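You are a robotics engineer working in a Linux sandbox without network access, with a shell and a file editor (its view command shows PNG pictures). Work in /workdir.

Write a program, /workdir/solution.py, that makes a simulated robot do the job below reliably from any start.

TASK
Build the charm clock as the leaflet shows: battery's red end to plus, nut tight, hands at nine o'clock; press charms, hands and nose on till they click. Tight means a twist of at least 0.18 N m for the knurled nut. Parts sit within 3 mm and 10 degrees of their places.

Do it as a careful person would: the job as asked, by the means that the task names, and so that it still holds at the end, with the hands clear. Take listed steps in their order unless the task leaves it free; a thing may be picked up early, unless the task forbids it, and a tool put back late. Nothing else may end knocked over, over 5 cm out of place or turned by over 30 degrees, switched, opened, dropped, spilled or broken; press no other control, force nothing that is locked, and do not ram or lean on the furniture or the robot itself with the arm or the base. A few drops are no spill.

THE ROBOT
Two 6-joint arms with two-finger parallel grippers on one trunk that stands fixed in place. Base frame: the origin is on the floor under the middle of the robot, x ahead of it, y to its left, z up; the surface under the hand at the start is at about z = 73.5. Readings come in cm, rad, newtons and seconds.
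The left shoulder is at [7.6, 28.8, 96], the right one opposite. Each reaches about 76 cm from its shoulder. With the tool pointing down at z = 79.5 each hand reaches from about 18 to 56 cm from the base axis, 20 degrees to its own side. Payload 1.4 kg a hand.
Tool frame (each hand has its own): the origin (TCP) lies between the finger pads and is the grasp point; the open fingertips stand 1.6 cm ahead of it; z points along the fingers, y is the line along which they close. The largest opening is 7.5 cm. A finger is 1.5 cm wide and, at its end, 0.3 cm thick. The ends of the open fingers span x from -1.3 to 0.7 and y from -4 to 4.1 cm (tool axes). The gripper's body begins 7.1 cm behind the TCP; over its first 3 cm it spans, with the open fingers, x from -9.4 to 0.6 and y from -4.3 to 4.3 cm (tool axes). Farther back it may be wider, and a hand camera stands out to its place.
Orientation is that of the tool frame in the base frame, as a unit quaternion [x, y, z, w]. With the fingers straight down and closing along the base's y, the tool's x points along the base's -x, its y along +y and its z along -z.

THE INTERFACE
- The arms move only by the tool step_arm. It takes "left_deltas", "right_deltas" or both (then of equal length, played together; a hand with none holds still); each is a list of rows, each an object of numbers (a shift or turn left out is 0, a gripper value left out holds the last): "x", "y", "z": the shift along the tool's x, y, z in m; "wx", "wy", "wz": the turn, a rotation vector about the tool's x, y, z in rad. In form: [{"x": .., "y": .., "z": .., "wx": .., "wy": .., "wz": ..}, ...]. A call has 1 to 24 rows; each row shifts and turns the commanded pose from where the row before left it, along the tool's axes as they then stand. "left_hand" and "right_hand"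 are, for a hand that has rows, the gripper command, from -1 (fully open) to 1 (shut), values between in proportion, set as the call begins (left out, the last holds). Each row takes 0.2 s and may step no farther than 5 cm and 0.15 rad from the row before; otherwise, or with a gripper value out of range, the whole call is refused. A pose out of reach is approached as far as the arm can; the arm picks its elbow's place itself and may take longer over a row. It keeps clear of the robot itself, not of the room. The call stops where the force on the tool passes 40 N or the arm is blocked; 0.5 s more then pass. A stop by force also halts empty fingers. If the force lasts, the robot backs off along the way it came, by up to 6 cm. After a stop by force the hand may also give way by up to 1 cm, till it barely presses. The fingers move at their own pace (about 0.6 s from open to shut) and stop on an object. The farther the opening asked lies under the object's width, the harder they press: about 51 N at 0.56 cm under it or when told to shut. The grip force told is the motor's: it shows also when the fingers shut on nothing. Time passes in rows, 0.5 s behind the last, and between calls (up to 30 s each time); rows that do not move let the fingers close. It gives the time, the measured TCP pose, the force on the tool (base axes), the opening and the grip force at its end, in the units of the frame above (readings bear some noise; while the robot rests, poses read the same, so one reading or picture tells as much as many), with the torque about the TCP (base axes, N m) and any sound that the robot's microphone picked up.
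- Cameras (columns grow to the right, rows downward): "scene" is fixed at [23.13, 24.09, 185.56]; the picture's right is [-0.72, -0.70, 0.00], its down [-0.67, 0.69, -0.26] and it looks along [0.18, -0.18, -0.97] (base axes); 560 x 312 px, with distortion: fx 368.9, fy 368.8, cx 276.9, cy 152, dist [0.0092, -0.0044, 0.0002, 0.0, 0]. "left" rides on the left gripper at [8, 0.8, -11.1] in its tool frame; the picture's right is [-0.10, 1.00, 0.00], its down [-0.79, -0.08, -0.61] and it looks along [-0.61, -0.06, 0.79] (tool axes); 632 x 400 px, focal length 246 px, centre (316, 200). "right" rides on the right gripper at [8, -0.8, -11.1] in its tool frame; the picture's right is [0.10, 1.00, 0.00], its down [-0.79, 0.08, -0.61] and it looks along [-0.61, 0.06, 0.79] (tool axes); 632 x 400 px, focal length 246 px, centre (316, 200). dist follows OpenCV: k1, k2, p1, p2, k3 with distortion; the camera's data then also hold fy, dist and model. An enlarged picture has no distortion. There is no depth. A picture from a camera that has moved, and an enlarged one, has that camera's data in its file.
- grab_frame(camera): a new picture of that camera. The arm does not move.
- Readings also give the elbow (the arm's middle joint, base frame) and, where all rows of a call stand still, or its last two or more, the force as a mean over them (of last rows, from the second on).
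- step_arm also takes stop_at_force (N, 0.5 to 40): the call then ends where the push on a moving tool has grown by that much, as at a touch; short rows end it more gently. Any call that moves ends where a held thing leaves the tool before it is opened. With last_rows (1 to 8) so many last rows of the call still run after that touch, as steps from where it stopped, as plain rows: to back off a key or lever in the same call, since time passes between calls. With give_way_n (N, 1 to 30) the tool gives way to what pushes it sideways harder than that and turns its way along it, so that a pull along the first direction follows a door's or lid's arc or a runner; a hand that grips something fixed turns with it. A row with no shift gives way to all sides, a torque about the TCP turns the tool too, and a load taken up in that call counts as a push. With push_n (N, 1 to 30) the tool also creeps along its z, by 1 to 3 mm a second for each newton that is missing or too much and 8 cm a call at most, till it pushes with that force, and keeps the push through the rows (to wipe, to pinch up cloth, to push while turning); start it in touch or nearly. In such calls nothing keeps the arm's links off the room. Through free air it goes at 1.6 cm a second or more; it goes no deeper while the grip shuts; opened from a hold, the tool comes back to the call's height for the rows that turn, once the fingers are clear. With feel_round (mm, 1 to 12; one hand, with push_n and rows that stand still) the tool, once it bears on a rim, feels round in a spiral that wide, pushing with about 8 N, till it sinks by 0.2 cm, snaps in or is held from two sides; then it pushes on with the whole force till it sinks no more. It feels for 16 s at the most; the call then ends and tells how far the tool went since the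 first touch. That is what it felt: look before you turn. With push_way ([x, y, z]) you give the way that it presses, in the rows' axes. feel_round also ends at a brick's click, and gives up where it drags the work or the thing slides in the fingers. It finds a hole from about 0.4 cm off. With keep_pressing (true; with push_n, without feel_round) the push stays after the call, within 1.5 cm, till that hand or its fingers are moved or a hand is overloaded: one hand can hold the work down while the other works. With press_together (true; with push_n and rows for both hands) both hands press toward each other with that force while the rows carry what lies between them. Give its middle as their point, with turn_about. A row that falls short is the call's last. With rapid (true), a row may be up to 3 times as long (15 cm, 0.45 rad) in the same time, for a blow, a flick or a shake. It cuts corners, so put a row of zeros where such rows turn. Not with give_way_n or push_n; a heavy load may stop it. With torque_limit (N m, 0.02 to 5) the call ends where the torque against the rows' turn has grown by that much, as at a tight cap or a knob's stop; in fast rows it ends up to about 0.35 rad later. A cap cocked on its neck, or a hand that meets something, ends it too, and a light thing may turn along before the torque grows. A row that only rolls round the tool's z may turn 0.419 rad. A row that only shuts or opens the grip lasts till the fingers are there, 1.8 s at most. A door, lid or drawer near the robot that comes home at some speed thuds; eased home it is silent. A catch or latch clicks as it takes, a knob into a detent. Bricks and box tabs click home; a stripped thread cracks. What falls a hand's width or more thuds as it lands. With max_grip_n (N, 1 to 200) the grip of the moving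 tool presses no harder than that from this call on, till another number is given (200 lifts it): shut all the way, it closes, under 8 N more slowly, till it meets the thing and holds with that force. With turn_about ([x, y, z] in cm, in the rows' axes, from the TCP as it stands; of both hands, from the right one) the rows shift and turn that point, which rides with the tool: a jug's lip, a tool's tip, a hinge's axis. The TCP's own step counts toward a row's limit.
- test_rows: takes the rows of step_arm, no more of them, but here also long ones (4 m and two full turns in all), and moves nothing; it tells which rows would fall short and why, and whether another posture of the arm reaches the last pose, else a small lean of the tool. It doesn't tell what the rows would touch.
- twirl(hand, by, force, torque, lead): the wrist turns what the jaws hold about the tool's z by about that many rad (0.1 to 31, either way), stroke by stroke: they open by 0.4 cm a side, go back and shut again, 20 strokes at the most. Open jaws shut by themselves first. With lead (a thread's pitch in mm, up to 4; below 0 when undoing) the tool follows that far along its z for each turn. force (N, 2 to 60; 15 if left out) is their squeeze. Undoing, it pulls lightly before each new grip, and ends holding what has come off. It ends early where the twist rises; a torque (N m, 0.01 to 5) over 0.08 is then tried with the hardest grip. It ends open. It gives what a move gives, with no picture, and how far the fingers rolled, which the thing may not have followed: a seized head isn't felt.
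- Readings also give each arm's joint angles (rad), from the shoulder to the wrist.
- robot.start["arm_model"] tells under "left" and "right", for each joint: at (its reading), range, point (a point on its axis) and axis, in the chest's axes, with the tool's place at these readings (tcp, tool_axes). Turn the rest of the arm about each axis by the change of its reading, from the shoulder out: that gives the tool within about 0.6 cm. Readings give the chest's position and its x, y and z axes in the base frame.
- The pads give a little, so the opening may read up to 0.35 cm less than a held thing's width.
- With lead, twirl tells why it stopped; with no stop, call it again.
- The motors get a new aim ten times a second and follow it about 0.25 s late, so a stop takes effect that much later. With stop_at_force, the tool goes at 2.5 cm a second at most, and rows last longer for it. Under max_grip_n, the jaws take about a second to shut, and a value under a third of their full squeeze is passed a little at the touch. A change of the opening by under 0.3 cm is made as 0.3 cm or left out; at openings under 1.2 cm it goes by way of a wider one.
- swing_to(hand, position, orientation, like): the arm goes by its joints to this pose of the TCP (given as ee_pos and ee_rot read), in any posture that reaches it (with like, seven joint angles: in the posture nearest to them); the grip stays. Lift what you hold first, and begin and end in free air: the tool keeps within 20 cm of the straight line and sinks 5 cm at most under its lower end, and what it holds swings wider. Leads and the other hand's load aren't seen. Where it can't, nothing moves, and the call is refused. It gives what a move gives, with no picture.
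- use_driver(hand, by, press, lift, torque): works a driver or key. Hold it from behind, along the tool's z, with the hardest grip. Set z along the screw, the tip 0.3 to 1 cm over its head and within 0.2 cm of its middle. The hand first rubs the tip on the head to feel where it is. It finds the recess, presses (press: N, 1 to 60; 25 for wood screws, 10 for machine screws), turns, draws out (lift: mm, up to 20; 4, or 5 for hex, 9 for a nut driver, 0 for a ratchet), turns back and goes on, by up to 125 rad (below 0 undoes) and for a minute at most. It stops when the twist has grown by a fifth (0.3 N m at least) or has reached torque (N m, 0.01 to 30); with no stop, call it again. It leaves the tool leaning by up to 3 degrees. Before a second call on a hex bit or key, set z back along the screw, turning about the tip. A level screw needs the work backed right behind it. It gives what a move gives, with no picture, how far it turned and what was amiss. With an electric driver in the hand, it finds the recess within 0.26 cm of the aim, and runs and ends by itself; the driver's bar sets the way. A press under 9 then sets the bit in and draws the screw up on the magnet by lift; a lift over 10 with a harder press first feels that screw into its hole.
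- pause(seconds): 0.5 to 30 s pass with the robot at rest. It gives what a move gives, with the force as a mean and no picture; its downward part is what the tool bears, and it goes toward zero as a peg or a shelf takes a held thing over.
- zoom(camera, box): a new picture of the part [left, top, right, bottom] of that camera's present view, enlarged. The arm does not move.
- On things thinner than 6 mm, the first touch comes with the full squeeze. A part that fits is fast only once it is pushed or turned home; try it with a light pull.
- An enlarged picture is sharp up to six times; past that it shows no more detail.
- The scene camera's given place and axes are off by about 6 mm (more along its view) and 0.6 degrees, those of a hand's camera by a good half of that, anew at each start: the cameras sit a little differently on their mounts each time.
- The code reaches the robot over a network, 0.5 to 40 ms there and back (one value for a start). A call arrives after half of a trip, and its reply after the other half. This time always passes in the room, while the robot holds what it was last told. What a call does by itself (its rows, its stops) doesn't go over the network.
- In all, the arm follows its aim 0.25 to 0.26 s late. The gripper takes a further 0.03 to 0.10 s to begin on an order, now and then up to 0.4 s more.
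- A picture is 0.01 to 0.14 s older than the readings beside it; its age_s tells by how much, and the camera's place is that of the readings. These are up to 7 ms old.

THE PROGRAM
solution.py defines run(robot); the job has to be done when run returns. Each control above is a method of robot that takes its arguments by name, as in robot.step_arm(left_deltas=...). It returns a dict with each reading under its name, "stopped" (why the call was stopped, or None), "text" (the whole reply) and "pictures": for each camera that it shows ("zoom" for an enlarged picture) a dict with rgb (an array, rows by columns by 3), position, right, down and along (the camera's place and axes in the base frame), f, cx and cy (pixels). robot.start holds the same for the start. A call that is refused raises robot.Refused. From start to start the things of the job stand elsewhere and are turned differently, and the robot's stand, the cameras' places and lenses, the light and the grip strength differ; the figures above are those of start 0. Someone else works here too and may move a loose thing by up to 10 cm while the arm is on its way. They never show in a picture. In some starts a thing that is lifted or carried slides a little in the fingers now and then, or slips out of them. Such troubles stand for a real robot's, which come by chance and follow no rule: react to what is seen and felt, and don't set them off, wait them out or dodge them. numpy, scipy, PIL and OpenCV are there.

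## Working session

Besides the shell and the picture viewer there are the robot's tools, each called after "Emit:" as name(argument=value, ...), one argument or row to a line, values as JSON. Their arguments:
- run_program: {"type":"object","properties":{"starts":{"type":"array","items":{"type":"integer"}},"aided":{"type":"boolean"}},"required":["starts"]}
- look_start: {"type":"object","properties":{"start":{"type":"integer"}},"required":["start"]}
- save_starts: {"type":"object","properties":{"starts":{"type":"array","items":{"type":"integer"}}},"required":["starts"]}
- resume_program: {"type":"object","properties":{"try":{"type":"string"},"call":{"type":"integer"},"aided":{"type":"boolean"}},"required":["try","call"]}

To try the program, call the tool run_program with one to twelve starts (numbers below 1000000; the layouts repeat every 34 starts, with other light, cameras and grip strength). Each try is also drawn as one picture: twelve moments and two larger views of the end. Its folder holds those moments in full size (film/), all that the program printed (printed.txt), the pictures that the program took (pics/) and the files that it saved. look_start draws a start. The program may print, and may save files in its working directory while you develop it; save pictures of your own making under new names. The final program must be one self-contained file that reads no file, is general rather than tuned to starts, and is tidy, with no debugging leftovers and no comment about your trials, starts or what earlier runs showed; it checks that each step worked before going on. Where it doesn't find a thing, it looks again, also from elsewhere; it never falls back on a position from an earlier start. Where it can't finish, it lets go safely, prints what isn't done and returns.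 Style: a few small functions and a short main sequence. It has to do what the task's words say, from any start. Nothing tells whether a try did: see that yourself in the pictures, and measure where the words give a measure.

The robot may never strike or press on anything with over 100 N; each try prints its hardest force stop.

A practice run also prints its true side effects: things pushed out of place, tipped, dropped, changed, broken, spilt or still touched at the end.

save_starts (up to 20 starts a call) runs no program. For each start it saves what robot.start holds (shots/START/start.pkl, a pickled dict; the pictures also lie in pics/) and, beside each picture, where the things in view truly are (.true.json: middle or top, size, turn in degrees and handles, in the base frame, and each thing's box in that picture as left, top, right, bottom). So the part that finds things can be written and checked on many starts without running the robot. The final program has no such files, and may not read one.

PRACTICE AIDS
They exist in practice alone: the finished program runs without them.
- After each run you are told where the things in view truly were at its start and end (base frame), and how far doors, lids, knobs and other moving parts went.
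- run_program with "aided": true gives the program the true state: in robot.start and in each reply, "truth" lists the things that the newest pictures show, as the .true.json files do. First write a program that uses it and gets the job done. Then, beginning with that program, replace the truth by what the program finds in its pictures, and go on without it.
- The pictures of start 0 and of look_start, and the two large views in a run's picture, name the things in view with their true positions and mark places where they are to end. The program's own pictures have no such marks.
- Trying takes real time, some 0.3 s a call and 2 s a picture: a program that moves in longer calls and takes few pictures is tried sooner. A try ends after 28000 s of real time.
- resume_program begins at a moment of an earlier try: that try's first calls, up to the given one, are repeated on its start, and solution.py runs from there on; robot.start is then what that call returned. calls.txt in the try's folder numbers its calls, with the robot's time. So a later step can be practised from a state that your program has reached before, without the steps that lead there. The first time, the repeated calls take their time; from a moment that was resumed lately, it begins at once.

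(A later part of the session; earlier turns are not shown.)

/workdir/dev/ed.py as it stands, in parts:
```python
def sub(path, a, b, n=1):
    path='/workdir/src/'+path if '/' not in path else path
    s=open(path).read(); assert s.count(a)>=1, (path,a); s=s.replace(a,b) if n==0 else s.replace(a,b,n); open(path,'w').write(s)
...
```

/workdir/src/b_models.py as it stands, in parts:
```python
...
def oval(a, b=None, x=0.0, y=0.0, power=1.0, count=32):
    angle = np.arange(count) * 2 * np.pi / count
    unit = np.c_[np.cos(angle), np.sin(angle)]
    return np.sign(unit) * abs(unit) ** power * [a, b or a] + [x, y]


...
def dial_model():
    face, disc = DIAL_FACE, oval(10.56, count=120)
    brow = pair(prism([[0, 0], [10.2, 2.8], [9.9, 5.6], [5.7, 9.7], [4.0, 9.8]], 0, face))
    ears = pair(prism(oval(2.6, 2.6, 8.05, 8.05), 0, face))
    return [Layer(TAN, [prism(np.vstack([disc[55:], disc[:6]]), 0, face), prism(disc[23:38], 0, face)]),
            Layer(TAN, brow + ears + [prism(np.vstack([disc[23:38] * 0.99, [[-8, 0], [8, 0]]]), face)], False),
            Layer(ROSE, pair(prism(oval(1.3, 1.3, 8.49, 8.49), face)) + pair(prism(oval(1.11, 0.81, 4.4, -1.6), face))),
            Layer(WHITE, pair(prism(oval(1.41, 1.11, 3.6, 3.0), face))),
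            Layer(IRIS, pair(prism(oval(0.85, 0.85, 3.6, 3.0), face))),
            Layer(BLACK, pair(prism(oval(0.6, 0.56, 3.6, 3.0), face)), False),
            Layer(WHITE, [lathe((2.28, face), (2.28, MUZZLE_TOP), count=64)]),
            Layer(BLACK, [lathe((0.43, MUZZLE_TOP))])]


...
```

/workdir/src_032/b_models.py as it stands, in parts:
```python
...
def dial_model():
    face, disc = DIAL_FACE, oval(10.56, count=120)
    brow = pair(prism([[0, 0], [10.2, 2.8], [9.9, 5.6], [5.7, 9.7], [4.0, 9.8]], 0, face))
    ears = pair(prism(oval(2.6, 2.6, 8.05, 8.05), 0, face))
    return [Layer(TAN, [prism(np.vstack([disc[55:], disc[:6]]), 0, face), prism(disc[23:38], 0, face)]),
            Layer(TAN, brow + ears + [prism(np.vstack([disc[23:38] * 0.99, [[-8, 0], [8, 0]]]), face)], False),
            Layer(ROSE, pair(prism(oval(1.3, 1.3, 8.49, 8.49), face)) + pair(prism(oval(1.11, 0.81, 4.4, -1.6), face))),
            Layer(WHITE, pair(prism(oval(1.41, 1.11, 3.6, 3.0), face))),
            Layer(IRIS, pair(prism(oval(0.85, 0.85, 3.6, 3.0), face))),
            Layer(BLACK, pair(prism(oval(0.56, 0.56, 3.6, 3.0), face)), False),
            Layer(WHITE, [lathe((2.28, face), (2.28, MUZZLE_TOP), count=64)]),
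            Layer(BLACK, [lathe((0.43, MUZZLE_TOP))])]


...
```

```bash
cd /workdir; cat src/h_handle* src/i_fit* src/j_main*
```

```text
# ---------------------------------------------------------------- picking up and putting down

class Load:
    """A thing between an arm's fingers, with its pose in the tool frame."""

    def __init__(self, arm, thing, grasp):
        self.arm, self.thing, self.grasp = arm, thing, grasp

    @property
    def pose(self):
        return self.arm.pose @ self.grasp

    @property
    def layers(self):
        return moved(self.thing.model, self.pose)

    @property
    def gone(self):
        return self.arm.opening < 0.6

    @property
    def tips(self):
        """The fingertips' height above the thing's underside."""
        return carry(inv(self.grasp), hand_points(0))[:, 2].min()

    def tool_at(self, pose, above=0.0):
        return shift(z=above) @ pose @ inv(self.grasp)

    def height(self, pose):
        return self.pose[2, 3] - pose[2, 3]

    def check(self, behind=()):
        """Looks at how the thing sits in the fingers, where it may have turned or slid."""
        if self.gone:
            raise Trouble(f'the {self.thing.name} slipped out')
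        tag('held')  # DBG
        prior, model = self.pose, self.thing.model
        picture = self.arm.look(around(Thing(self.thing.name, prior), 0.7))
        fits = [refine(picture, model, prior, (0.3, 0.3, 0.15, 0.015, 0.015, 0.15), 0.4, behind)]
        if fits[0][1] < 0.55:
            guesses = [shift(*slide * self.arm.pose[:3, 0]) @ prior @ turn(2, yaw) for slide in (0, -0.5, 0.5) for yaw in (0, -0.3, 0.3)]
            fits += [refine(picture, model, guess, (0.4, 0.4, 0.25, 0.06, 0.06, 0.2), 0.5, behind) for guess in guesses]
        pose, share = max(fits, key=lambda fit: fit[1] + 0.1 * (fit is fits[0]))
        log_text('held', self.thing.name, [round(fit[1], 2) for fit in fits], untwist(inv(prior) @ pose) * [1, 1, 1, 57.3, 57.3, 57.3], self.arm.opening)  # DBG
        if share > 0.25:
            self.grasp = inv(self.arm.pose) @ pose
        return share > 0.25

    def let_go(self, gap):
        self.arm.relax()
        self.arm.grip(min(self.arm.opening + gap, WIDE_OPEN))
        self.arm.lift()

    def put_down(self, stop):
        self.arm.travel(self.tool_at(stop, 1.2))
        self.check()
        self.arm.follow(self.arm.line(self.tool_at(stop, -0.15)), least=4)
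        self.thing.pose = flat(*self.pose[:2, 3], TABLE, yaw_of(self.pose))
        log_text('put', self.pose[:3, 3] - stop[:3, 3], self.arm.reply[self.arm.side + '_contact_force'])  # DBG
        self.let_go(1.3)


def take_hold(bench, arm, thing, hold):
    """Brings the open fingers round a thing until a picture shows them well placed, and shuts them.

    Returns None if the thing is not held as planned.
    """
    opening, aim = min(hold.width + 1.4, WIDE_OPEN), np.zeros(3)
    behind, spread = bench.surroundings(thing)
    for attempt in range(7):
        arm.come_down(shift(*aim) @ thing.pose @ hold.tool, opening=opening)
        aim -= 0.4 * np.clip(arm.miss(thing.pose @ hold.tool), -0.3, 0.3)
        tag('round')  # DBG
        pose, share = refine(arm.look(around(thing, 0.8)), thing.model, thing.pose, np.divide(spread, 2), 0.4, behind)
        log_text('   round', share, 'by reading', arm.miss(thing.pose @ hold.tool), 'seen', arm.miss(pose @ hold.tool))  # DBG
        if share > 0.35:
            thing.pose = pose
        miss = norm(arm.miss(thing.pose @ hold.tool) / [0.5, 0.5, 0.14 + 0.015 * attempt])
        if miss < 1:
            break
        arm.lift()
        if miss > 5 or attempt == 6:
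            return None
    grasp = inv(arm.pose) @ thing.pose
    load = Load(arm, thing, shift(y=inv(hold.tool)[1, 3] - grasp[1, 3]) @ grasp)
    arm.shut()
    log_text('gripped', arm.opening, hold.width, arm.miss(thing.pose @ hold.tool), arm.reply[arm.side + '_grip_force'])  # DBG
    if not load.gone and (not hold.exact or abs(arm.opening + 0.1 - hold.width) < 0.45):
        seen = load.check(behind)
        log_text('   grasp error', (inv(load.grasp) - hold.tool)[:3] @ np.r_[PAD, 1], 'tips', load.tips)  # DBG
        if not hold.exact or seen and load.tips > KINDS[thing.name].least_tip:
            return load
    return load.let_go(opening - arm.opening)


def pick_up(bench, move):
    """Takes a thing off the table. Returns None if it has to be looked at again first."""
    thing, arm, hold = move.thing, move.arm, move.hold
    bench.tried.append(hold)
    bench.use(arm)
    arm.travel(shift(z=HOVER) @ thing.pose @ hold.tool, opening=min(hold.width + 2, WIDE_OPEN))
    before = thing.pose
    if not bench.confirm(arm, thing):
        bench.loose.remove(thing)
        bench.look_around(arm, before[:3, 3], thing.name)
        return None
    if norm(untwist(inv(before) @ thing.pose) * [1, 1, 1, 0, 0, 5]) > 1.5:
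        return None
    bench.load = take_hold(bench, arm, thing, hold)
    if bench.load:
        arm.lift()
    return bench.load


def next_move(bench, things, goal, direct=True):
    move = min((route(bench, thing, goal, direct) for thing in things), key=lambda move: move.cost - move.thing.score)
    if move.arm: log_text('route', move.thing.name, move.thing.pose[:2, 3], move.cost, move.arm.side, 'final' if move.final else move.stop[:2, 3], 'pitch', np.degrees(np.arcsin(-move.hold.tool[2, 0])), 'width', move.hold.width)  # DBG
    return move if move.cost < np.inf else None


def fetch(bench, step):
    """Takes up a step's part in a hold that suits its place. Returns the load and that place, turned to suit."""
    for _ in range(10):
        things = bench.find(step.name)
        move = next_move(bench, things, bench.base.pose @ step.place)
        if not move:
            bench.loose = [thing for thing in bench.loose if thing not in things]
            raise Trouble(f'the {step.name} is out of reach')
        load = pick_up(bench, move)
        if load and move.final:
            return load, inv(bench.base.pose) @ move.stop
        if load:
            load.put_down(move.stop)
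            bench.load = None
    raise Trouble(f'the {step.name} could not be taken up')


def bring_near(bench, step):
    """Moves the step's parts that would be hard to get at beside the finished clock."""
    for _ in range(6):
        things = [thing for thing in bench.known(step.name) if hemmed_in(bench, thing)]
        move = things and next_move(bench, things, bench.base.pose @ step.place, direct=False)
        if not move:
            return
        load = pick_up(bench, move)
        if load:
            load.put_down(move.stop)
            bench.load = None


def set_aside(bench):
    """Raises the hands, and sets down on a free spot what one of them still holds."""
    for arm in bench.arms:
        if arm.pose[2, 3] < CRUISE:
            arm.relax()
            arm.follow([arm.raised(arm.joints, height) for height in np.linspace(arm.pose[2, 3], CRUISE, 6)], least=2)
    load = bench.load
    if load and not load.gone:
        relief = bench.relief(load.thing, FINISHED)
        stops = [flat(*spot, yaw_of(load.pose) + yaw) for spot in relief.free_spots(load.thing.radius + 1.5) for yaw in (0, -0.8, 0.8)]
        choices = best_holds(load.arm, stops, [Hold(inv(load.grasp), load.arm.opening, 0, False)], relief, 1.0)
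        load.put_down(choices[0][2] if choices else load.thing.pose)
        bench.load = None


def recover(bench):
    """After a mishap: frees the hands, looks for what has slipped, and finds the clock anew."""
    set_aside(bench)
    load, bench.load = bench.load, None
    if load:
        name, place, count = load.thing.name, load.pose[:3, 3], len(bench.known(load.thing.name))
        bench.loose.remove(load.thing)
        bench.look_around(load.arm, place, name)
        if len(bench.known(name)) < count and name != 'dial':
            bench.look_on_clock(load.arm, name)
    if bench.base and not any(map(bench.bears, bench.known('dial'))):
        bench.find_clock(bench.arms[0])


# ---------------------------------------------------------------- fitting the parts

PRESSES, NUT_PUSH, TIGHT = (8, 16, 22), 7, 0.36


def lower(load, goal, step):
    """Lowers a load in short moves, each aimed anew, until it is down or blocked."""
    arm = load.arm
    arm.move(load.tool_at(goal, step.entry + 0.4), least=4)
    report('near', load, goal)  # DBG
    stalls = 0
    for _ in range(16):
        height = load.height(goal)
        arm.follow(arm.line(load.tool_at(goal, max(height - 0.7, step.rest - 0.35))), 0, least=5)
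        report('down', load, goal)  # DBG
        stalls = stalls + 1 if load.height(goal) > height - 0.2 else 0
        if load.gone or load.height(goal) < step.rest + 0.1 or stalls == 2:
            return


def press_home(arm):
    """Presses harder and harder until it clicks. Tells whether it did."""
    for push in PRESSES:
        if not arm.clicked:
            arm.press(push)
            log_text('   press', push, arm.reply[arm.side + '_contact_force'], arm.clicked)  # DBG
    return arm.clicked


def seat(bench, load, place, step):
    """Brings a load down on its place and presses it home. Where it does not go in, it is lifted and aimed anew.

    The dial hides the shaft from the camera, so its aim goes round the expected place instead.
    """
    arm, blind, aim = load.arm, step.name == 'dial', np.zeros(2)
    arm.travel(load.tool_at(bench.base.pose @ place, step.entry + 1.5))
    for attempt in range(9):
        if not blind and not bench.locate(arm, load.layers):
            raise Trouble('the clock has moved')
        load.check(moved(bench.clock(), bench.base.pose))
        if load.tips < KINDS[step.name].least_tip - 0.02 * max(6 - attempt, 0):
            raise Trouble(f'the {step.name} has slid too deep between the fingers')
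        arm.clicked = False
        lower(load, shift(*aim) @ bench.base.pose @ place, step)
        arm.press(3)
        report('touch', load, bench.base.pose @ place)  # DBG
        if not blind:
            bench.locate(arm, load.layers)
        miss = (load.pose - bench.base.pose @ place)[:3, 3]
        log_text('   MISS', step.name, arm.side, 'aim', aim * 10, 'miss', miss * 10, 'tips', load.tips)  # DBG
        entered = not load.gone and miss[2] < step.rest + 0.5 and norm(miss[:2]) < step.slack
        seated = arm.clicked or entered and (not step.clicks or press_home(arm))
        arm.press(0)
        if seated:
            return
        arm.lift(max(step.entry - miss[2], 0) + 4.5)
        arm.move(load.tool_at(bench.base.pose @ place, max(step.entry, miss[2]) + 1.5), least=2, rest=2)
        aim = oval(0.3, count=7)[3 * attempt % 7] * (attempt > 0) if blind else aim - 0.5 * np.clip(miss[:2], -0.2, 0.2)
    raise Trouble(f'the {step.name} does not go on')


def nut_strokes(bench):
    """The arm with the best stroke round the shaft, and its tool's poses relative to the nut's seat."""
    axis, choices = bench.base.pose @ shift(z=DIAL_SEAT + MUZZLE_TOP), []
    for arm in bench.arms:
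        outward = np.arctan2(*(axis - arm.shoulder)[1::-1, 3])
        for pitch in np.arange(0.1, 0.7, 0.05):
            tools = np.array([tool_on(Grip(heading, 0, 0, 0, 0.3, 0), pitch) for heading in outward + np.arange(2, -2, -0.06)])
            able = arm.margin(shift(*axis[:3, 3]) @ tools) > 0.12
            runs, _ = ndimage.label(able)
            tools = tools[able & (runs == np.bincount(runs[able], minlength=1).argmax())]
            choices.append((min(len(tools), 45) - 40 * pitch + 20 * (len(tools) > 12), arm, tools))
    return max(choices, key=lambda choice: choice[0])[1:]


def screw(arm, tools, slow):
    """Turns the gripped nut through these poses, leaning on it so that the clock stays put.

    Once the twist has grown it goes on in a few short steps. Returns how many of these are left, or None when the nut is tight.
    """
    done = 0
    while done < len(tools) - 1 and arm.opening > 2:
        part = tools[done + 1:done + (2 if slow else 22)]
        stopped = arm.follow(list(inverse(arm.shoulder, part)), NUT_PUSH, rest=2 if slow else 0, least=3 if slow else 1,
                             **({} if slow else {'torque_limit': 0.12}))
        log_text('screw', slow, arm.torque, (arm.pose @ np.r_[PAD, 1] - tools[0] @ np.r_[PAD, 1])[:3], np.degrees(yaw_of(arm.pose @ turn(1, np.pi))), arm.opening, arm.reply[arm.side + '_contact_force'][2], stopped and stopped[:60])  # DBG
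        if slow and arm.torque > TIGHT:
            return None
        slow = 3 if stopped or arm.torque > 0.13 else max(slow - 1, 0)
        done = max(done + 1, norm(tools[:, :3, :3] - arm.pose[:3, :3], axis=(1, 2)).argmin())
    return slow


def nut_gap(bench, arm):
    """How far the camera sees the nut above its seat."""
    if not bench.locate(arm, reach=1.2):
        raise Trouble('the clock has moved')
    dial, nut = (Thing(thing.name, bench.base.pose @ thing.pose) for thing in bench.fitted[1:3])
    tag('nut')  # DBG
    picture = arm.look(around(nut, 1.5))
    pose, _ = refine(picture, nut.model, nut.pose, (0.05, 0.05, 0.5, 0.005, 0.005, 0.01), 0.4, dial.layers,
                     moved(shaft_model(5.9), bench.base.pose) + picture.fingers)
    log_text('nut gap', (pose - nut.pose)[2, 3], _)  # DBG
    return (pose - nut.pose)[2, 3]


def tighten(bench):
    """Screws the nut down stroke by stroke until the twist shows that it is tight."""
    arm, tools = nut_strokes(bench)
    bench.use(arm)
    slow = 0
    for stroke in range(1500 // len(tools)):
        axis = shift(*carry(bench.base.pose, [0, 0, DIAL_SEAT + MUZZLE_TOP]))
        if stroke:
            back = norm(tools[:, :3, :3] - arm.pose[:3, :3], axis=(1, 2)).argmin()
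            arm.follow(list(inverse(arm.shoulder, shift(z=1.2) @ axis @ tools[back::-1][::-2][::-1])), rest=3)
        else:
            arm.travel(shift(z=1.2) @ axis @ tools[0], opening=4.2)
        if not bench.locate(arm, reach=1.2):
            raise Trouble('the clock has moved')
        axis = shift(*carry(bench.base.pose, [0, 0, DIAL_SEAT + MUZZLE_TOP]))
        for _ in range(3):
            arm.come_down(axis @ tools[0])
            if norm(arm.miss(axis @ tools[0]) / [0.5, 0.5, 0.3]) < 1:
                break
        arm.grip(0)
        if abs(arm.opening - 2.45) < 0.25:
            level = shift(z=(arm.pose - axis @ tools[0])[2, 3])
            log_text('nut grip', arm.opening, (arm.pose - axis @ tools[0])[:3, 3])  # DBG
            arm.press(NUT_PUSH)
            slow = screw(arm, level @ axis @ tools, slow)
        arm.relax()
        arm.grip(4.2)
        if slow is None:
            arm.lift()
            if nut_gap(bench, arm) > 0.25:
                raise Trouble('the nut has stuck above its seat')
            bench.tight = True
            return
    raise Trouble('the nut does not get tight')


def fit(bench, step):
    """Does one step of the leaflet."""
    load, place = fetch(bench, step)
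    seat(bench, load, place, step)
    bench.load = None
    bench.loose.remove(load.thing)
    bench.fitted.append(Thing(step.name, place))
    load.let_go(0.8)
    bench.locate(load.arm, reach=1.2)
    tag('after'); load.arm.look(around(Thing(step.name, bench.base.pose @ place), 1))  # DBG
    log_text('truth', [(t['centre'], t['foot_top_z'], t['yaw'], t['tilt']) for t in load.arm.robot.last.get('truth', []) if step.name in t['name'] and norm(t['centre'][:2] - (bench.base.pose @ place)[:2, 3]) < 4], (bench.base.pose @ place)[:3, 3], np.degrees(yaw_of(bench.base.pose @ place)))  # DBG


# ---------------------------------------------------------------- the job

ATTEMPTS = 6


def persist(bench, action, *arguments):
    """Does something, and after a mishap sorts things out and tries again."""
    bench.tried = []
    for attempt in range(ATTEMPTS):
        try:
            if attempt:
                recover(bench)
            return action(bench, *arguments)
        except Trouble:
            log_text('TROUBLE', sys.exc_info()[1])  # DBG
            bench.tried += bench.tried[-1:]
            if attempt == ATTEMPTS - 1:
                raise


def build(bench):
    if bench.base: return resume(bench)  # DBG
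    persist(bench, Bench.set_up)
    snap(bench, 'setup'); log_text('LOOSE', sorted(t.name for t in bench.loose))  # DBG
    for step in STEPS[2:]:
        persist(bench, bring_near, step)
    snap(bench, 'near'); return resume(bench)  # DBG
    for step in STEPS:
        persist(bench, fit, step)
        if step.name == 'nut':
            persist(bench, tighten)


def withdraw(bench):
    """Lets go of what is held and takes both hands out of the way."""
    set_aside(bench)
    for arm in bench.arms:
        arm.park()


def run(robot):
    bench = Bench(robot)
    try:
        build(bench)
        print('The clock is built.')
    except (Trouble, robot.Refused) as trouble:
        left = [step.name for step in STEPS[len(bench.fitted):]]
        print(f'Stopped, as {trouble}. Not done:', ', '.join(['tightening the nut'] * (not bench.tight) + left))
    for _ in range(ATTEMPTS):
        try:
            return withdraw(bench)
        except (Trouble, robot.Refused) as trouble:
            print(f'The hands are not clear yet, as {trouble}.')
```

```bash
cd /workdir; for f in dev/x13.py dev/dbg.py dev/mk.sh dev/final.sh dev/ed.py dev/lib.py dev/sum.sh dev/q1.py dev/show2.py; do echo "=== $f"; cat $f; done; cat /tmp/e3.py | head -150
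```

```text
=== dev/x13.py


def resume(bench):
    for step in STEPS[len(bench.fitted):]:
        log_text('STEP', len(bench.fitted), step.name)
        persist(bench, fit, step)
        if step.name == 'nut':
            persist(bench, tighten)
        snap(bench, step.name)
    log_text('DONE'); print('DONE')


def main(bench,extra):
    try:
        build(bench)
    finally:
        withdraw(bench)
=== dev/dbg.py
import pickle, sys, time, traceback
TAG = ['']
CALLS = [0]
def tag(t): TAG[0] = t
class Counted:
    def __init__(self, robot): self._r = robot; self.start = robot.start; self.Refused = robot.Refused; self.last = robot.start
    def __getattr__(self, name):
        f = getattr(self._r, name)
        def call(**kw):
            CALLS[0] += 1
            self.last = f(**kw)
            return self.last
        return call
def log(kind, arm, **kw):
    e = dict(kind=kind, call=CALLS[0], tag=TAG[0], side=arm.side, reading=arm.reading, offsets=arm.offsets, pose=arm.pose, lens=arm.lens, opening=arm.opening, truth=arm.robot.last.get('truth'), **kw)
    if kind == 'pic':
        d = dict(kw['data']); d['rgb'] = cv2.imencode('.png', d['rgb'][..., ::-1])[1]; e['data'] = d
    else:
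        e['reply'] = {k: v for k, v in arm.reply.items() if k != 'pictures'}
        extra = [l for l in arm.reply['text'].split('\n') if not l.startswith(('time', 'left_', 'right_', 'chest', 'stops so far', 'heard')) and 'joints allow' not in l]
        if any(l.strip() for l in extra): log_text('   >>', ' | '.join(l for l in extra if l.strip())[:400])
    with open('log.pkl', 'ab') as f: pickle.dump(e, f)
np.set_printoptions(precision=2, suppress=True, linewidth=170)
def log_text(*a):
    with open('text.txt', 'a') as f: print(f'[{CALLS[0]}]', *[round(float(x), 2) if isinstance(x, (float, np.floating)) else x for x in a], file=f)
def report(label, load, goal):
    arm = load.arm; log_text('  ', label, (untwist(inv(goal) @ load.pose) * [10, 10, 10, 57.3, 57.3, 57.3]).round(1), 'F', arm.reply[arm.side + '_contact_force'], arm.reply.get('heard') or '')
def freeze(x):
    if isinstance(x, Thing): return ('Thing', x.name, x.pose, x.share, x.likeness)
    if isinstance(x, list): return [freeze(y) for y in x]
    return x
def thaw(x):
    if isinstance(x, tuple) and len(x) == 5 and isinstance(x[0], str) and x[0] == 'Thing': return Thing(*x[1:])
    if isinstance(x, list): return [thaw(y) for y in x]
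    return x
def snap(bench, label, **extra):
    arms = [{k: ({a: b for a, b in v.items() if a != 'pictures'} if k == 'reply' else v) for k, v in arm.__dict__.items() if k != 'robot'} for arm in bench.arms]
    state = dict(call=CALLS[0], arms=arms, bench={k: freeze(v) for k, v in bench.__dict__.items() if k not in ('arms', 'tried')}, extra={k: freeze(v) for k, v in extra.items()})
    pickle.dump(state, open(f'state_{CALLS[0]}.pkl', 'wb')); log_text('SNAP', label)
def restore(robot, state):
    CALLS[0] = state['call']
    bench = Bench.__new__(Bench); bench.load = None; bench.tried = []; bench.__dict__.update({k: thaw(v) for k, v in state['bench'].items()}); bench.arms = []
    for d in state['arms']:
        arm = Arm.__new__(Arm); arm.load = np.zeros(6); arm.clicked = False; arm.torque = 0; arm.__dict__.update(d); arm.robot = robot; bench.arms.append(arm)
    for t in bench.fitted:
        if t.pose[2, 3] > 50: t.pose = [s.place for s in STEPS if s.name == t.name][0]
    return bench, {k: thaw(v) for k, v in state['extra'].items()}
def run(robot):
    robot = Counted(robot)
    try:
        if 'STATE' in globals():
            import base64
            bench, extra = restore(robot, pickle.loads(base64.b64decode(STATE)))
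        else:
            bench, extra = Bench(robot), None
        main(bench, extra)
    except Exception:
        log_text(traceback.format_exc()); print(traceback.format_exc().strip().split("\n")[-1][:150])
=== dev/mk.sh
#!/bin/bash
# mk.sh script [run call]
cd /workdir; cat src/[a-y]_*.py dev/dbg.py "$1" > solution.py
if [ -n "$2" ]; then echo "STATE='$(base64 -w0 runs/$2/state_$3.pkl)'" >> solution.py; fi
python -m py_compile solution.py
=== dev/final.sh
#!/bin/bash
cd /workdir; cat src/[a-y]_*.py | grep -v '# DBG$' > solution.py; python -m py_compile solution.py; python -m pyflakes solution.py 2>/dev/null; wc -l solution.py
=== dev/ed.py
def sub(path, a, b, n=1):
    path='/workdir/src/'+path if '/' not in path else path
    s=open(path).read(); assert s.count(a)>=1, (path,a); s=s.replace(a,b) if n==0 else s.replace(a,b,n); open(path,'w').write(s)
def between(path, a, b, new):
    path='/workdir/src/'+path if '/' not in path else path
    s=open(path).read(); i=s.index(a); j=s.index(b,i) if b else len(s); open(path,'w').write(s[:i]+new+s[j:])
=== dev/lib.py
import glob,pickle,json,sys,time
src=''.join(open(f).read() for f in sorted(glob.glob('/workdir/src/[a-y]_*.py')))
exec(compile(src,'src','exec'))
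from mont import montage
np.set_printoptions(precision=2,suppress=True,linewidth=170)
def mkpic(d,cam=None,fingers=()): return Picture(d['rgb'],d['f'],(d['cx'],d['cy']),camera_pose(d) if cam is None else cam,fingers)
def overlay(pic,things,im=None,extra=()):
    im=pic.rgb.copy() if im is None else im
    for t in things:
        L=t.layers if isinstance(t,Thing) else t
        P=outline_samples(pic,L,range(len(L)))[0]
        for u in pic.project(P).astype(int): im[u[1],u[0]]=(0,0,255)
        if isinstance(t,Thing):
            u=pic.project(t.pose[:3,3]).astype(int); cv2.putText(im,f'{t.name} {t.share:.2f}',(int(u[0])-20,int(u[1])-12),0,0.35,(255,255,0))
    return im
SMALL=[n for n in KINDS if n not in('base','dial')]
def loadlog(run):
    f=open(sorted(glob.glob(f'/workdir/runs/{run}*/log.pkl'),key=len)[0],'rb'); L=[]
    while True:
        try: e=pickle.load(f)
        except EOFError: return L
        e['i']=len(L); L.append(e)
def rgbof(e): return np.ascontiguousarray(cv2.imdecode(e['data']['rgb'],1)[...,::-1])
def poseof(e,offsets=None): return e['pose'] if 'pose' in e else forward(SHOULDERS[e['side']],e['reading']+(e['offsets'] if offsets is None else offsets))
def picof(e,offsets=None,lens=None):
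    d=e['data']; P=poseof(e,offsets)
    return Picture(rgbof(e),d['f'],(d['cx'],d['cy']),P@(e['lens'] if lens is None else lens),moved(finger_model(e['opening']),P))
def pics(L,t=''): return [e for e in L if e['kind']=='pic' and e['tag'].startswith(t)]
def log(*a,**k): pass
def tag(t): pass
def log_text(*a): print(*[round(float(x), 2) if isinstance(x, (float, np.floating)) else x for x in a])
import re
NAMES={'bear face dial':'dial','clock battery':'battery','knurled nut':'nut','pink heart charm':'heart','gold star charm':'star','hour hand':'hour hand','minute hand':'minute hand'}
def truth_things(lst):
    out=[]
    for t in lst:
        n=NAMES.get(t['name'],t['name'].replace(' charm',''))
        if 'nose' in n: n='nose'
        if n not in KINDS: continue
        yaw=np.radians(t['yaw']+(90 if n=='hour hand' else 0)); P=points_of(KINDS[n].model); mid=(P.min(0)+P.max(0))/2
        out.append(Thing(n,flat(*t['centre'][:2],t['foot_top_z'][0],yaw)@shift(-mid[0],-mid[1],0),1))
    return out
def truth_of(k):
    T={}
    for f in glob.glob(f'/workdir/shots/{k%34}/pics/*.true.json'):
        for t in json.load(open(f))['things']: T[(t['name'],tuple(t['centre']))]=t
    return truth_things(T.values())
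def fake(run,call):
    S=pickle.load(open(f'/workdir/runs/{run}/state_{call}.pkl','rb'))
    th=lambda x: Thing(*x[1:]) if isinstance(x,tuple) else [th(y) for y in x] if isinstance(x,list) else x
    b=Bench.__new__(Bench); b.tried=[]; b.__dict__.update({k:th(v) for k,v in S['bench'].items()}); b.arms=[]
    for d in S['arms']:
        a=Arm.__new__(Arm); a.__dict__.update(d); b.arms.append(a)
    return b
=== dev/sum.sh
#!/bin/bash
# sum.sh runprefix
cd /workdir/runs
for r in $(ls -d $1_start* | sort -V); do echo -n "== $r: "; grep -E "TROUBLE|STEP|>>|DONE|Error" $r/text.txt | grep -v -E "torque grew|shut on nothing" | sed -E 's/stopped in row [0-9]+ \((l|r)[a-z]+ hand\)://; s/; the commanded.*//; s/\(the readings.*//; s/ +/ /g' | grep -v "met something" | awk '/STEP/{printf "%s%s ",$1,substr($4,1,3); next}{printf "{%s} ",substr($0,1,60)}'; echo; done
=== dev/q1.py
from lib import *
L=loadlog(sys.argv[1]); lo,hi=int(sys.argv[2]),int(sys.argv[3])
for e in L:
    if lo<=e['call']<=hi:
        if e['kind']=='step':
            r=e['reply']; s=e['side']
            print(e['call'],len(e['rows']),{k:v for k,v in e['options'].items()},'t',r['time'],'q',np.degrees(e['reading']).round(1),'pad',(e['pose']@np.r_[PAD,1])[:3],'F',r[s+'_contact_force'],'w',r[s+'_width'],(r['stopped'] or '')[:40], [l[:90] for l in r['text'].split('\n') if 'joints allow' in l])
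        else: print(e['call'],'pic',e['tag'],e['data'].get('age_s'))
=== dev/show2.py
from lib import *
# show2.py run cols scale call,call,...
run,cols,scale=sys.argv[1],int(sys.argv[2]),float(sys.argv[3]); calls=list(map(int,sys.argv[4].split(',')))
P={e['call']:e for e in pics(loadlog(run))}; ims=[]
for c in calls:
    if c not in P: print('no',c); continue
    e=P[c]; im=cv2.resize(rgbof(e),(int(632*scale),int(400*scale)),interpolation=cv2.INTER_AREA); cv2.putText(im,f"{c} {e['tag']}",(3,12),0,0.45,(255,255,0)); ims.append(im)
while len(ims)%cols: ims.append(ims[0]*0)
cv2.imwrite('/tmp/a.png',np.vstack([np.hstack(ims[i:i+cols]) for i in range(0,len(ims),cols)])[...,::-1])
import sys; sys.path.insert(0,'/workdir/dev')
from ed import *
# (a) calibration
sub('e_calibrate.py',"(arm.margin(poses) > 0.08)","(arm.margin(poses) > 0.14)")
sub('e_calibrate.py','''    """Fits an arm's errors to its sightings of the base and of its own fingers. The first arm also places the base."""''',
'''    """Fits an arm's errors to its sightings of the base and of its own fingers. Returns each sighting's misfit.

    The first arm also places the base.
    """''')
sub('e_calibrate.py',"""        return np.r_[np.ravel(untwist(seen) / [0.07, 0.07, 0.06, 0.003, 0.003, 0.003]),
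                     np.ravel(untwist(arm.lens @ fingers) / [0.08, 0.04, 0.08, 0.02, 0.02, 0.01]),
""","""        return np.r_[np.ravel(np.c_[untwist(seen) / [0.07, 0.07, 0.06, 0.003, 0.003, 0.003],
                                    untwist(arm.lens @ fingers) / [0.08, 0.04, 0.08, 0.02, 0.02, 0.01]]),
""")
sub('e_calibrate.py',"""    misfit(fit.x)
    log_text('cal', len(sightings), np.sqrt(np.mean(fit.fun[:-24] ** 2)), base.pose[:2, 3], np.degrees(arm.offsets), fit.x[9:])  # DBG
""","""    log_text('cal', len(sightings), np.sqrt(np.mean(fit.fun[:-24] ** 2)), base.pose[:2, 3], np.degrees(arm.offsets), fit.x[9:])  # DBG
    return norm(misfit(fit.x)[:12 * len(sightings)].reshape(-1, 12), axis=1)


def find_fingers(arm, picture):
    \"\"\"Where a picture shows the fingers, and the share of their outline.\"\"\"
    fits = []
    for step in np.vstack([np.zeros(3), np.eye(3), -np.eye(3)]):
        start = arm.pose @ shift(*0.6 * step)
        fits.append(refine(picture, finger_model(arm.opening), arm.pose, [0.3] * 3 + [0.006] * 3, 0.6, before=[], start=start))
        if fits[-1][1] > 0.8:
            break
    return max(fits, key=lambda fit: fit[1])
""")
sub('e_calibrate.py',"fingers, share = refine(picture, finger_model(arm.opening), arm.pose, [0.3] * 3 + [0.006] * 3, 0.6, before=[])","fingers, share = find_fingers(arm, picture)")
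sub('e_calibrate.py',"share > 0.4:","share > 0.65:")
sub('e_calibrate.py',"""            adjust(arm, sightings, base, first)
        if len""","""            misfits = adjust(arm, sightings, base, first)
            if len(sightings) > 5 and misfits.max() > 5:
                log_text('OUTLIER', misfits)  # DBG
                del sightings[misfits.argmax()]
                adjust(arm, sightings, base, first)
        if len""")
sub('e_calibrate.py',"if len(sightings) < 4:","if len(sightings) < 5:")
# (b) knowledge
sub('f_bench.py',"""            if all(thing.score > other.score for other in rivals):
""","""            if all(thing.score > other.score or self.surplus(thing.name) < 0 < self.surplus(other.name) for other in rivals):
""")
sub('f_bench.py','''        """The best seen loose things of a name, as many as are still needed."""
        needed = sum(step.name == name for step in STEPS[len(self.fitted):])
        return sorted((thing for thing in self.loose if thing.name == name), key=lambda thing: -thing.score)[:needed]
''','''        """The best seen loose things of a name, as many as are still needed."""
        things = sorted((thing for thing in self.loose if thing.name == name), key=lambda thing: -thing.score)
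        return things[:len(things) - self.surplus(name)]

    def surplus(self, name):
        """How many more things of a name seem to lie about than are still needed."""
        return sum(thing.name == name for thing in self.loose) - sum(step.name == name for step in STEPS[len(self.fitted):])
''')
sub('f_bench.py',"""        for poses in zip(lookouts(1), lookouts(-1)):
            for arm, pose in zip(self.arms[::-1], poses[::-1]):
                if not self.known(name) and arm.margin(pose) > 0:
""","""        for poses in zip(lookouts(-1), lookouts(1)):
            for arm, pose in zip(self.arms[::-1], poses):
                pose = shift(*self.dice.uniform([-3, -6, -3], [3, 6, 0])) @ pose
                if not self.known(name) and arm.margin(pose) > 0:
""")
sub('f_bench.py',"        self.loose, self.fitted, self.tried = [], [], []\n","        self.loose, self.fitted, self.tried = [], [], []\n        self.dice = np.random.default_rng(0)\n")
sub('f_bench.py',"""        if seen.share < 0.4:
            return False
""","""        others = [] if seen.share > 0.7 or behind else filter(seen.overlaps, spot(picture, SMALL_PARTS))
        others = [other for other in others if other.name != thing.name and other.share > seen.share + 0.2]
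        self.loose += others
        if others: log_text('MISTAKEN', others[0].name, others[0].share)  # DBG
        if others or seen.share < 0.4:
            return False
""")
sub('f_bench.py',"self.scan(arm, pose, [name for name in KINDS if name != 'base'])","self.scan(arm, pose, ['dial', *SMALL_PARTS])")
sub('b_models.py',"""

@dataclass(eq=False)""","""SMALL_PARTS = list(KINDS)[2:]


@dataclass(eq=False)""")
sub('b_models.py',"""    'battery': Kind(battery_model(), 1, BATTERY_GRIPS),
    'dial': Kind(dial_model(), 1, any_way(4.56, 0.9, 0)),
""","""    'dial': Kind(dial_model(), 1, any_way(4.56, 0.9, 0)),
    'battery': Kind(battery_model(), 1, BATTERY_GRIPS),
""")
# (c) planning
sub('g_plan.py',"5 * np.maximum(0.25 - margin, 0), np.inf)","np.interp(margin, [0.03, 0.13, 0.25], [4, 0.6, 0]), np.inf)")
sub('g_plan.py',"range(-42, 50, 6)","range(-30, 50, 6)")
sub('b_models.py',"any_way(1.48, 0.33, 5)","any_way(1.48, 0.33, 3)")
sub('j_main.py',"""            log_text('TROUBLE', sys.exc_info()[1])  # DBG
""","""            log_text('TROUBLE', sys.exc_info()[1])  # DBG
            bench.tried += bench.tried[-1:]
""")
# (d) in-hand check
sub('h_handle.py',"""            fits += [refine(picture, model, prior @ turn(2, yaw), (0.4, 0.4, 0.25, 0.06, 0.06, 0.2), 0.6, behind) for yaw in (-0.3, 0, 0.3)]
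""","""            guesses = [shift(*slide * self.arm.pose[:3, 0]) @ prior @ turn(2, yaw) for slide in (0, -0.5, 0.5) for yaw in (0, -0.3, 0.3)]
            fits += [refine(picture, model, guess, (0.4, 0.4, 0.25, 0.06, 0.06, 0.2), 0.5, behind) for guess in guesses]
""")
sub('h_handle.py',"""        load.check(behind)
        log_text('   grasp""","""        seen = load.check(behind)
        log_text('   grasp""")
sub('h_handle.py',"if not hold.exact or load.tips > KINDS[thing.name].least_tip:","if not hold.exact or seen and load.tips > KINDS[thing.name].least_tip:")
# (e) tips
sub('b_models.py',"0.56, 0","0.6, 0",0)
sub('b_models.py',"GRIPS, 0.38)","GRIPS, 0.43)",0)
```

```bash
cd /workdir; python - <<'E'
import sys; sys.path.insert(0,'/workdir/dev')
from ed import *
sub('b_models.py',"oval(0.6, 0.56, 3.6, 3.0)","oval(0.56, 0.56, 3.6, 3.0)")
sub('/workdir/dev/dbg.py',"if k not in ('arms', 'tried')}","if k not in ('arms', 'tried', 'dice')}")
sub('/workdir/dev/dbg.py',"bench.load = None; bench.tried = []; ","bench.load = None; bench.tried = []; bench.dice = np.random.default_rng(0); bench.tight = False; ")
sub('/workdir/dev/lib.py',"b.tried=[]; ","b.tried=[]; b.dice=np.random.default_rng(0); b.tight=False; ")
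E
diff src_032/b_models.py src/b_models.py; grep -h "^\[[0-9]*\] cal " runs/032_start*/text.txt | awk '{print $3,$4}' | sort -k1,1n | awk '{a[$1]=a[$1]" "$2} END{for(k in a) print k, a[k]}' | sort -n
```

```text
159,162c159,162
< BEAR_GRIPS = both_ways(Grip(90, 0, 0.1, 3.17, 0.56, 0), Grip(0, 0, -0.1, 2.4, 0.56, 0.5)) + any_way(3.3, 0.3, 4)
< HEART_GRIPS = both_ways(Grip(135, 0.28, 0.04, 2.4, 0.56, 0), Grip(45, -0.28, 0.04, 2.4, 0.56, 0),
<                         Grip(90, 0, 0.4, 2.8, 0.56, 0.7)) + any_way(2.7, 0.3, 4, 0.1)
< STAR_GRIPS = both_ways(*[Grip(90 + a, -0.46 * np.sin(np.radians(a)), 0.46 * np.cos(np.radians(a)), 2.85, 0.56, 0)
---
> BEAR_GRIPS = both_ways(Grip(90, 0, 0.1, 3.17, 0.6, 0), Grip(0, 0, -0.1, 2.4, 0.6, 0.5)) + any_way(3.3, 0.3, 4)
> HEART_GRIPS = both_ways(Grip(135, 0.28, 0.04, 2.4, 0.6, 0), Grip(45, -0.28, 0.04, 2.4, 0.6, 0),
>                         Grip(90, 0, 0.4, 2.8, 0.6, 0.7)) + any_way(2.7, 0.3, 4, 0.1)
> STAR_GRIPS = both_ways(*[Grip(90 + a, -0.46 * np.sin(np.radians(a)), 0.46 * np.cos(np.radians(a)), 2.85, 0.6, 0)
164c164
< HAND_GRIPS = both_ways(*[Grip(90 + a, 0, 0, 1.48, 0.25, abs(a) / 30) for a in (-20, -10, 0, 10, 20)]) + any_way(1.48, 0.33, 5)
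---
> HAND_GRIPS = both_ways(*[Grip(90 + a, 0, 0, 1.48, 0.25, abs(a) / 30) for a in (-20, -10, 0, 10, 20)]) + any_way(1.48, 0.33, 3)
169d168
<     'battery': Kind(battery_model(), 1, BATTERY_GRIPS),
170a170
>     'battery': Kind(battery_model(), 1, BATTERY_GRIPS),
173,178c173,178
<     'green bear': Kind(bear_model(GREEN), 1, BEAR_GRIPS, 0.38),
<     'blue bear': Kind(bear_model(BLUE), 1, BEAR_GRIPS, 0.38),
<     'yellow bear': Kind(bear_model(YELLOW), 1, BEAR_GRIPS, 0.38),
<     'red bear': Kind(bear_model(RED), 1, BEAR_GRIPS, 0.38),
<     'heart': Kind(heart_model(), 1, HEART_GRIPS, 0.38),
<     'star': Kind(star_model(), 5, STAR_GRIPS, 0.38),
---
>     'green bear': Kind(bear_model(GREEN), 1, BEAR_GRIPS, 0.43),
>     'blue bear': Kind(bear_model(BLUE), 1, BEAR_GRIPS, 0.43),
>     'yellow bear': Kind(bear_model(YELLOW), 1, BEAR_GRIPS, 0.43),
>     'red bear': Kind(bear_model(RED), 1, BEAR_GRIPS, 0.43),
>     'heart': Kind(heart_model(), 1, HEART_GRIPS, 0.43),
>     'star': Kind(star_model(), 5, STAR_GRIPS, 0.43),
182a183
> SMALL_PARTS = list(KINDS)[2:]
1  0.05 0.06 0.06 0.07 0.07 0.07 0.08 0.08 0.08 0.09 0.09 0.09 0.09 0.09 0.1 0.1 0.1 0.1 0.1 0.1 0.11 0.12 0.13 0.14 0.14 0.15
2  0.1 0.11 0.14 0.14 0.15 0.18 0.19 0.2 0.2 0.22 0.23 0.23 0.24 0.26 0.27 0.29 0.29 0.31 0.32 0.33 0.34 0.38 0.38 0.4 0.55 1.0
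3  0.18 0.18 0.27 0.28 0.29 0.29 0.3 0.3 0.31 0.31 0.33 0.34 0.35 0.36 0.37 0.38 0.4 0.41 0.43 0.44 0.46 0.47 0.49 0.54 1.74
4  0.2 0.22 0.27 0.33 0.34 0.35 0.36 0.36 0.38 0.38 0.38 0.38 0.4 0.41 0.41 0.41 0.42 0.42 0.43 0.43 0.46 0.49 0.51 0.52 1.75
5  0.27 0.29 0.32 0.34 0.34 0.35 0.35 0.36 0.37 0.37 0.39 0.39 0.39 0.39 0.4 0.41 0.43 0.43 0.43 0.48 0.48 0.48 0.51 0.51 1.81
6  0.29 0.31 0.34 0.34 0.35 0.36 0.36 0.36 0.36 0.37 0.38 0.39 0.4 0.41 0.42 0.42 0.42 0.43 0.43 0.46 0.47 0.49 0.49 0.52 1.76
7  0.31 0.34 0.34 0.35 0.35 0.36 0.37 0.37 0.37 0.38 0.38 0.39 0.39 0.4 0.4 0.41 0.42 0.42 0.44 0.45 0.47 0.49 0.51 0.99 1.68
8  0.3 0.34 0.35 0.35 0.35 0.37 0.38 0.38 0.38 0.38 0.39 0.39 0.4 0.41 0.43 0.43 0.43 0.43 0.44 0.46 0.47 0.48 0.48 1.02 1.61
```

```bash
cd /workdir; dev/sum.sh 032; grep -n -A60 "STEP 12 star" runs/032_start16/text.txt | cut -c1-200 | head -90
```

```text
== 032_start2: [83]bat [109]dia [138]nut [354]gre [412]blu [453]yel [485]red [551]hea [588]hea [620]hea [648]hea [679]sta {[715] >> left hand out of reach, approached as far as the ar} {[724] >> left hand out of reach, approached as far as the ar} [751]sta [785]sta [821]sta [906]hou [972]min [1001]nos {[1053] DONE} 
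== 032_start3: [81]bat [127]dia [195]nut [423]gre [481]blu [507]yel {[567] TROUBLE no yellow bear is to be seen} {[631] TROUBLE no yellow bear is to be seen} {[695] TROUBLE no yellow bear is to be seen} {[759] TROUBLE no yellow bear is to be seen} {[823] TROUBLE no yellow bear is to be seen} {[887] TROUBLE no yellow bear is to be seen} 
== 032_start4: [99]bat [157]dia [194]nut [436]gre [481]blu [510]yel [555]red [594]hea [620]hea [669]hea [709]hea [736]sta [785]sta [823]sta [866]sta [906]hou [950]min [996]nos {[1023] DONE} 
== 032_start6: [84]bat [142]dia [170]nut [394]gre [442]blu [467]yel [513]red [561]hea [612]hea [640]hea [667]hea [698]sta [748]sta [785]sta [815]sta [931]hou {[944] >> right hand out of reach, approached as far as the a} {[945] >> right hand out of reach, approached as far as the a} {[947] >> right hand out of reach, approached as far as the a} [989]min [1032]nos {[1061] DONE} 
== 032_start7: [80]bat [127]dia [156]nut [365]gre [464]blu [497]yel [523]red [576]hea [604]hea [631]hea [669]hea [724]sta [751]sta [787]sta [814]sta [863]hou [916]min {[923] >> the arm was blocked (hand on something outside)} {[1010] >> the force on the tool passed its limit at 40 N } {[1024] >> the arm was blocked (hand on something outside)} {[1041] >> the force on the tool passed its limit at 40 N } {[1059] >> the force on the tool passed its limit at 40 N } {[1102] >> the force on the tool passed its limit at 40 N } 
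== 032_start8: [105]bat [152]dia [180]nut [432]gre [468]blu [495]yel [522]red [553]hea [585]hea [626]hea [686]hea [730]sta [798]sta [826]sta [861]sta [887]hou [917]min [973]nos {[1014] DONE} 
== 032_start14: [84]bat [131]dia [162]nut [385]gre [467]blu [495]yel [523]red [572]hea {[616] >> the arm was blocked} {[639] >> the arm was blocked} {[660] >> the arm was blocked} {[683] >> the arm was blocked} {[686] TROUBLE the heart does not go on} [723]hea [754]hea [785]hea [835]sta [894]sta [936]sta [962]sta [998]hou [1048]min [1096]nos {[1122] DONE} 
== 032_start15: {[88] TROUBLE the right arm could not be calibrated} [176]bat [220]dia [250]nut [474]gre {[578] TROUBLE the green bear does not go on} [614]blu [645]yel [690]red {[826] TROUBLE the red bear does not go on} [873]hea [909]hea [957]hea [983]hea [1083]sta [1120]sta [1230]sta [1258]sta [1314]hou [1358]min [1440]nos {[1469] DONE} 
== 032_start16: [86]bat [117]dia [155]nut {[188] >> left hand out of reach, approached as far as the ar} {[197] >> the held thing left the tool} {[207] >> left hand out of reach, approached as far as the ar} {[209] >> left hand out of reach, approached as far as the ar} [402]gre [447]blu [496]yel [562]red [590]hea [621]hea [659]hea [702]hea [729]sta {[755] >> the held thing left the tool} [821]sta {[949] TROUBLE the star does not go on} {[1077] TROUBLE the star does not go on} {[1200] TROUBLE the star does not go on} {[1318] TROUBLE the star does not go on} {[1445] TROUBLE the star does not go on} {[1571] TROUBLE the star does not go on} 
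== 032_start17: [129]bat {[166] >> the held thing left the tool} [221]dia [260]nut [472]gre [640]blu [671]yel {[680] >> right hand out of reach, approached as far as the a} {[681] >> right hand out of reach, approached as far as the a} {[683] >> right hand out of reach, approached as far as the a} {[684] >> right hand out of reach, approached as far as the a} {[687] >> right hand out of reach, approached as far as the a} [730]red [782]hea [807]hea [834]hea [896]hea [966]sta [1011]sta [1064]sta [1090]sta [1178]hou [1229]min [1277]nos {[1302] DONE} 
== 032_start18: [84]bat [135]dia [163]nut [414]gre [484]blu [512]yel [583]red [622]hea {[657] TROUBLE the heart has slid too deep between the finger} [694]hea [730]hea [756]hea [794]sta [875]sta [904]sta [935]sta [963]hou [1037]min [1093]nos {[1155] DONE} 
== 032_start19: [99]bat [157]dia [184]nut [388]gre [435]blu [481]yel [507]red [552]hea [596]hea [635]hea [665]hea [775]sta [802]sta [829]sta [877]sta [943]hou [1011]min [1094]nos {[1132] DONE} 
486:[821] STEP 12 star
487-[821] route star [ 45.54 -22.44] 0.53 right final pitch 18.0 width 2.85
488-[824] hover star 0.93 0.51 0.93 [0.29 0.11 0.06] -0.65 z 0.07
489-[827]    round 0.87 by reading [-0.15 -0.25 -0.12] seen [-0.13 -0.27 -0.08]
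490-[830] gripped 2.74 2.85 [-0.08 -0.31 -0.04] 49.4
491-[831] held star [0.89] [ 0.02 -0.07 -0.1  -0.14 -0.21  1.35] 2.74
492-[831]    grasp error [-0.   -0.17  0.02] tips 0.58
493-[835] clock 0.75 [ 0.02  0.05 -0.14  0.14 -0.39  0.19] z -0.1
494-[836] held star [0.72] [-0.   -0.14 -0.11 -0.17  0.11  0.1 ] 2.74
495-[837]    near [-0.6 -3.7 12.2 -0.9  0.  -0. ] F [-1.3, -0.6, -0.6] 
496-[838]    down [ 1.3 -0.6  4.4  0.  -0.1  0.2] F [-2.4, -1.7, -0.4] 
497-[839]    down [ 0.3 -3.5  2.3 -0.6  0.1 -0. ] F [0.3, 0.3, 1.9] 
498-[840]    down [ 0.4 -3.7  2.2 -0.7 -0.  -0. ] F [0.1, 1.3, 2.5] 
499-[841]    down [ 0.3 -3.9  1.9 -0.7 -0.  -0. ] F [-2.4, -1.1, 1.9] 
500-[842]    touch [ 0.4 -4.   1.  -0.6 -0.  -0.1] F [-0.9, -0.2, 6.9] 
501-[843] clock 0.72 [ 0.02 -0.04 -0.13 -0.2  -0.09 -0.05] z -0.23
502-[843]    MISS star right aim [0. 0.] miss [3.39 2.81 2.35] tips 0.69
503-[847] clock 0.77 [-0.01  0.05  0.15  0.15  0.16  0.06] z -0.08
504-[848] held star [0.85] [ 0.    0.05  0.04 -0.01  0.02  0.02] 2.74
505-[849]    near [-0.6  1.7  2.4  0.5  0.1 -0.1] F [1.1, 1.4, 4.0] 
506-[850]    down [-0.7  1.3  1.8  0.3  0.1 -0. ] F [1.0, 0.3, 6.8] 
507-[851]    down [-0.7  1.5  1.4  0.1  0.1  0. ] F [0.1, -0.7, 6.5] 
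508-[852]    touch [-0.3  3.6  0.5  0.3 -0.1  0.1] F [-1.7, -0.4, 9.3] 
509-[853] clock 0.68 [ 0.02 -0.06 -0.18 -0.26 -0.07 -0.06] z -0.26
510-[853]    MISS star right aim [-1. -1.] miss [-2.19 -2.13  2.45] tips 0.66
511-[857] clock 0.7 [-0.02  0.05  0.18  0.19  0.04  0.05] z -0.08
512-[858] held star [0.69] [-0.   -0.05 -0.03  0.15  0.07 -0.32] 2.74
513-[859]    near [-0.5  1.3  4.4  0.4  0.1 -0. ] F [1.3, 1.7, 0.0] 
514-[860]    down [-0.5  1.2  1.6  0.2  0.1  0.1] F [-0.9, -0.1, 4.9] 
515-[861]    down [-0.5  1.3  1.2  0.2  0.1  0.1] F [-3.2, -2.6, 4.6] 
516-[862]    down [-0.3  1.2  0.8  0.1  0.   0.2] F [-0.3, -0.1, 6.8] 
517-[863]    touch [-0.2  1.7 -0.2  0.2  0.   0.1] F [-0.7, -0.7, 10.0] 
518-[864] clock 0.67 [-0.   -0.06 -0.22 -0.12  0.02  0.07] z -0.3
519-[864]    MISS star right aim [0. 0.] miss [-0.78 -1.2   2.14] tips 0.68
520-[865]    press 8 [0.6, 1.2, 14.0] False
521-[866]    press 16 [0.0, -0.2, 21.8] False
522-[867]    press 22 [-1.6, -1.0, 25.3] False
523-[871] clock 0.74 [-0.04  0.05  0.24  0.15 -0.01 -0.02] z -0.06
524-[872] held star [0.6] [-0.   -0.01 -0.01  0.09 -0.04  0.13] 2.74
525-[873]    near [-1.8 -0.3  4.5  0.1  0.3 -0.1] F [0.5, -0.6, 0.7] 
526-[874]    down [-1.4  0.2  1.3  0.1  0.1 -0. ] F [1.1, 0.1, 6.0] 
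527-[875]    down [-0.8  0.5  0.9 -0.1  0.1 -0. ] F [-0.8, -0.7, 5.7] 
528-[876]    touch [-0.5  0.3  0.1 -0.   0.1 -0. ] F [-0.2, -0.2, 9.9] 
529-[877] clock 0.71 [-0.03 -0.1  -0.16 -0.22 -0.    0.05] z -0.23
530-[877]    MISS star right aim [0.39 0.6 ] miss [ 0.86 -0.95  1.92] tips 0.69
531-[878]    press 8 [1.3, 0.2, 13.4] False
532-[879]    press 16 [0.1, -1.4, 19.4] False
533-[880]    press 22 [1.3, -0.6, 24.8] False
534-[884] clock 0.77 [ 0.02  0.13  0.15  0.22  0.11 -0.01] z -0.07
535-[885] held star [0.81] [-0.    0.05  0.04  0.27 -0.03  0.26] 2.74
536-[886]    near [-1.8 -0.4  5.6  0.   0.3 -0.1] F [0.7, 0.4, 0.1] 
537-[887]    down [-1.7  1.1  1.9  0.2  0.2 -0.1] F [-1.7, -1.6, 2.8] 
538-[888]    down [-0.6  1.   1.6  0.2  0.2 -0.1] F [-0.7, -0.2, 5.5] 
539-[889]    down [-0.5  1.1  1.2  0.1  0.2 -0.1] F [0.1, -0.9, 7.1] 
540-[890]    touch [ 0.4  0.7  0.5  0.1  0.2 -0.1] F [1.3, 0.1, 9.8] 
541-[891] clock 0.69 [-0.03 -0.09 -0.17 -0.21 -0.12  0.06] z -0.24
542-[891]    MISS star right aim [-0.04  1.08] miss [-0.09 -0.45  2.17] tips 0.65
543-[892]    press 8 [-0.4, -1.3, 13.1] False
544-[893]    press 16 [-2.3, -1.1, 20.5] False
545-[894]    press 22 [-1.1, -0.3, 25.2] False
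546-[898] clock 0.76 [-0.01  0.03  0.16  0.24 -0.03  0.16] z -0.09
```

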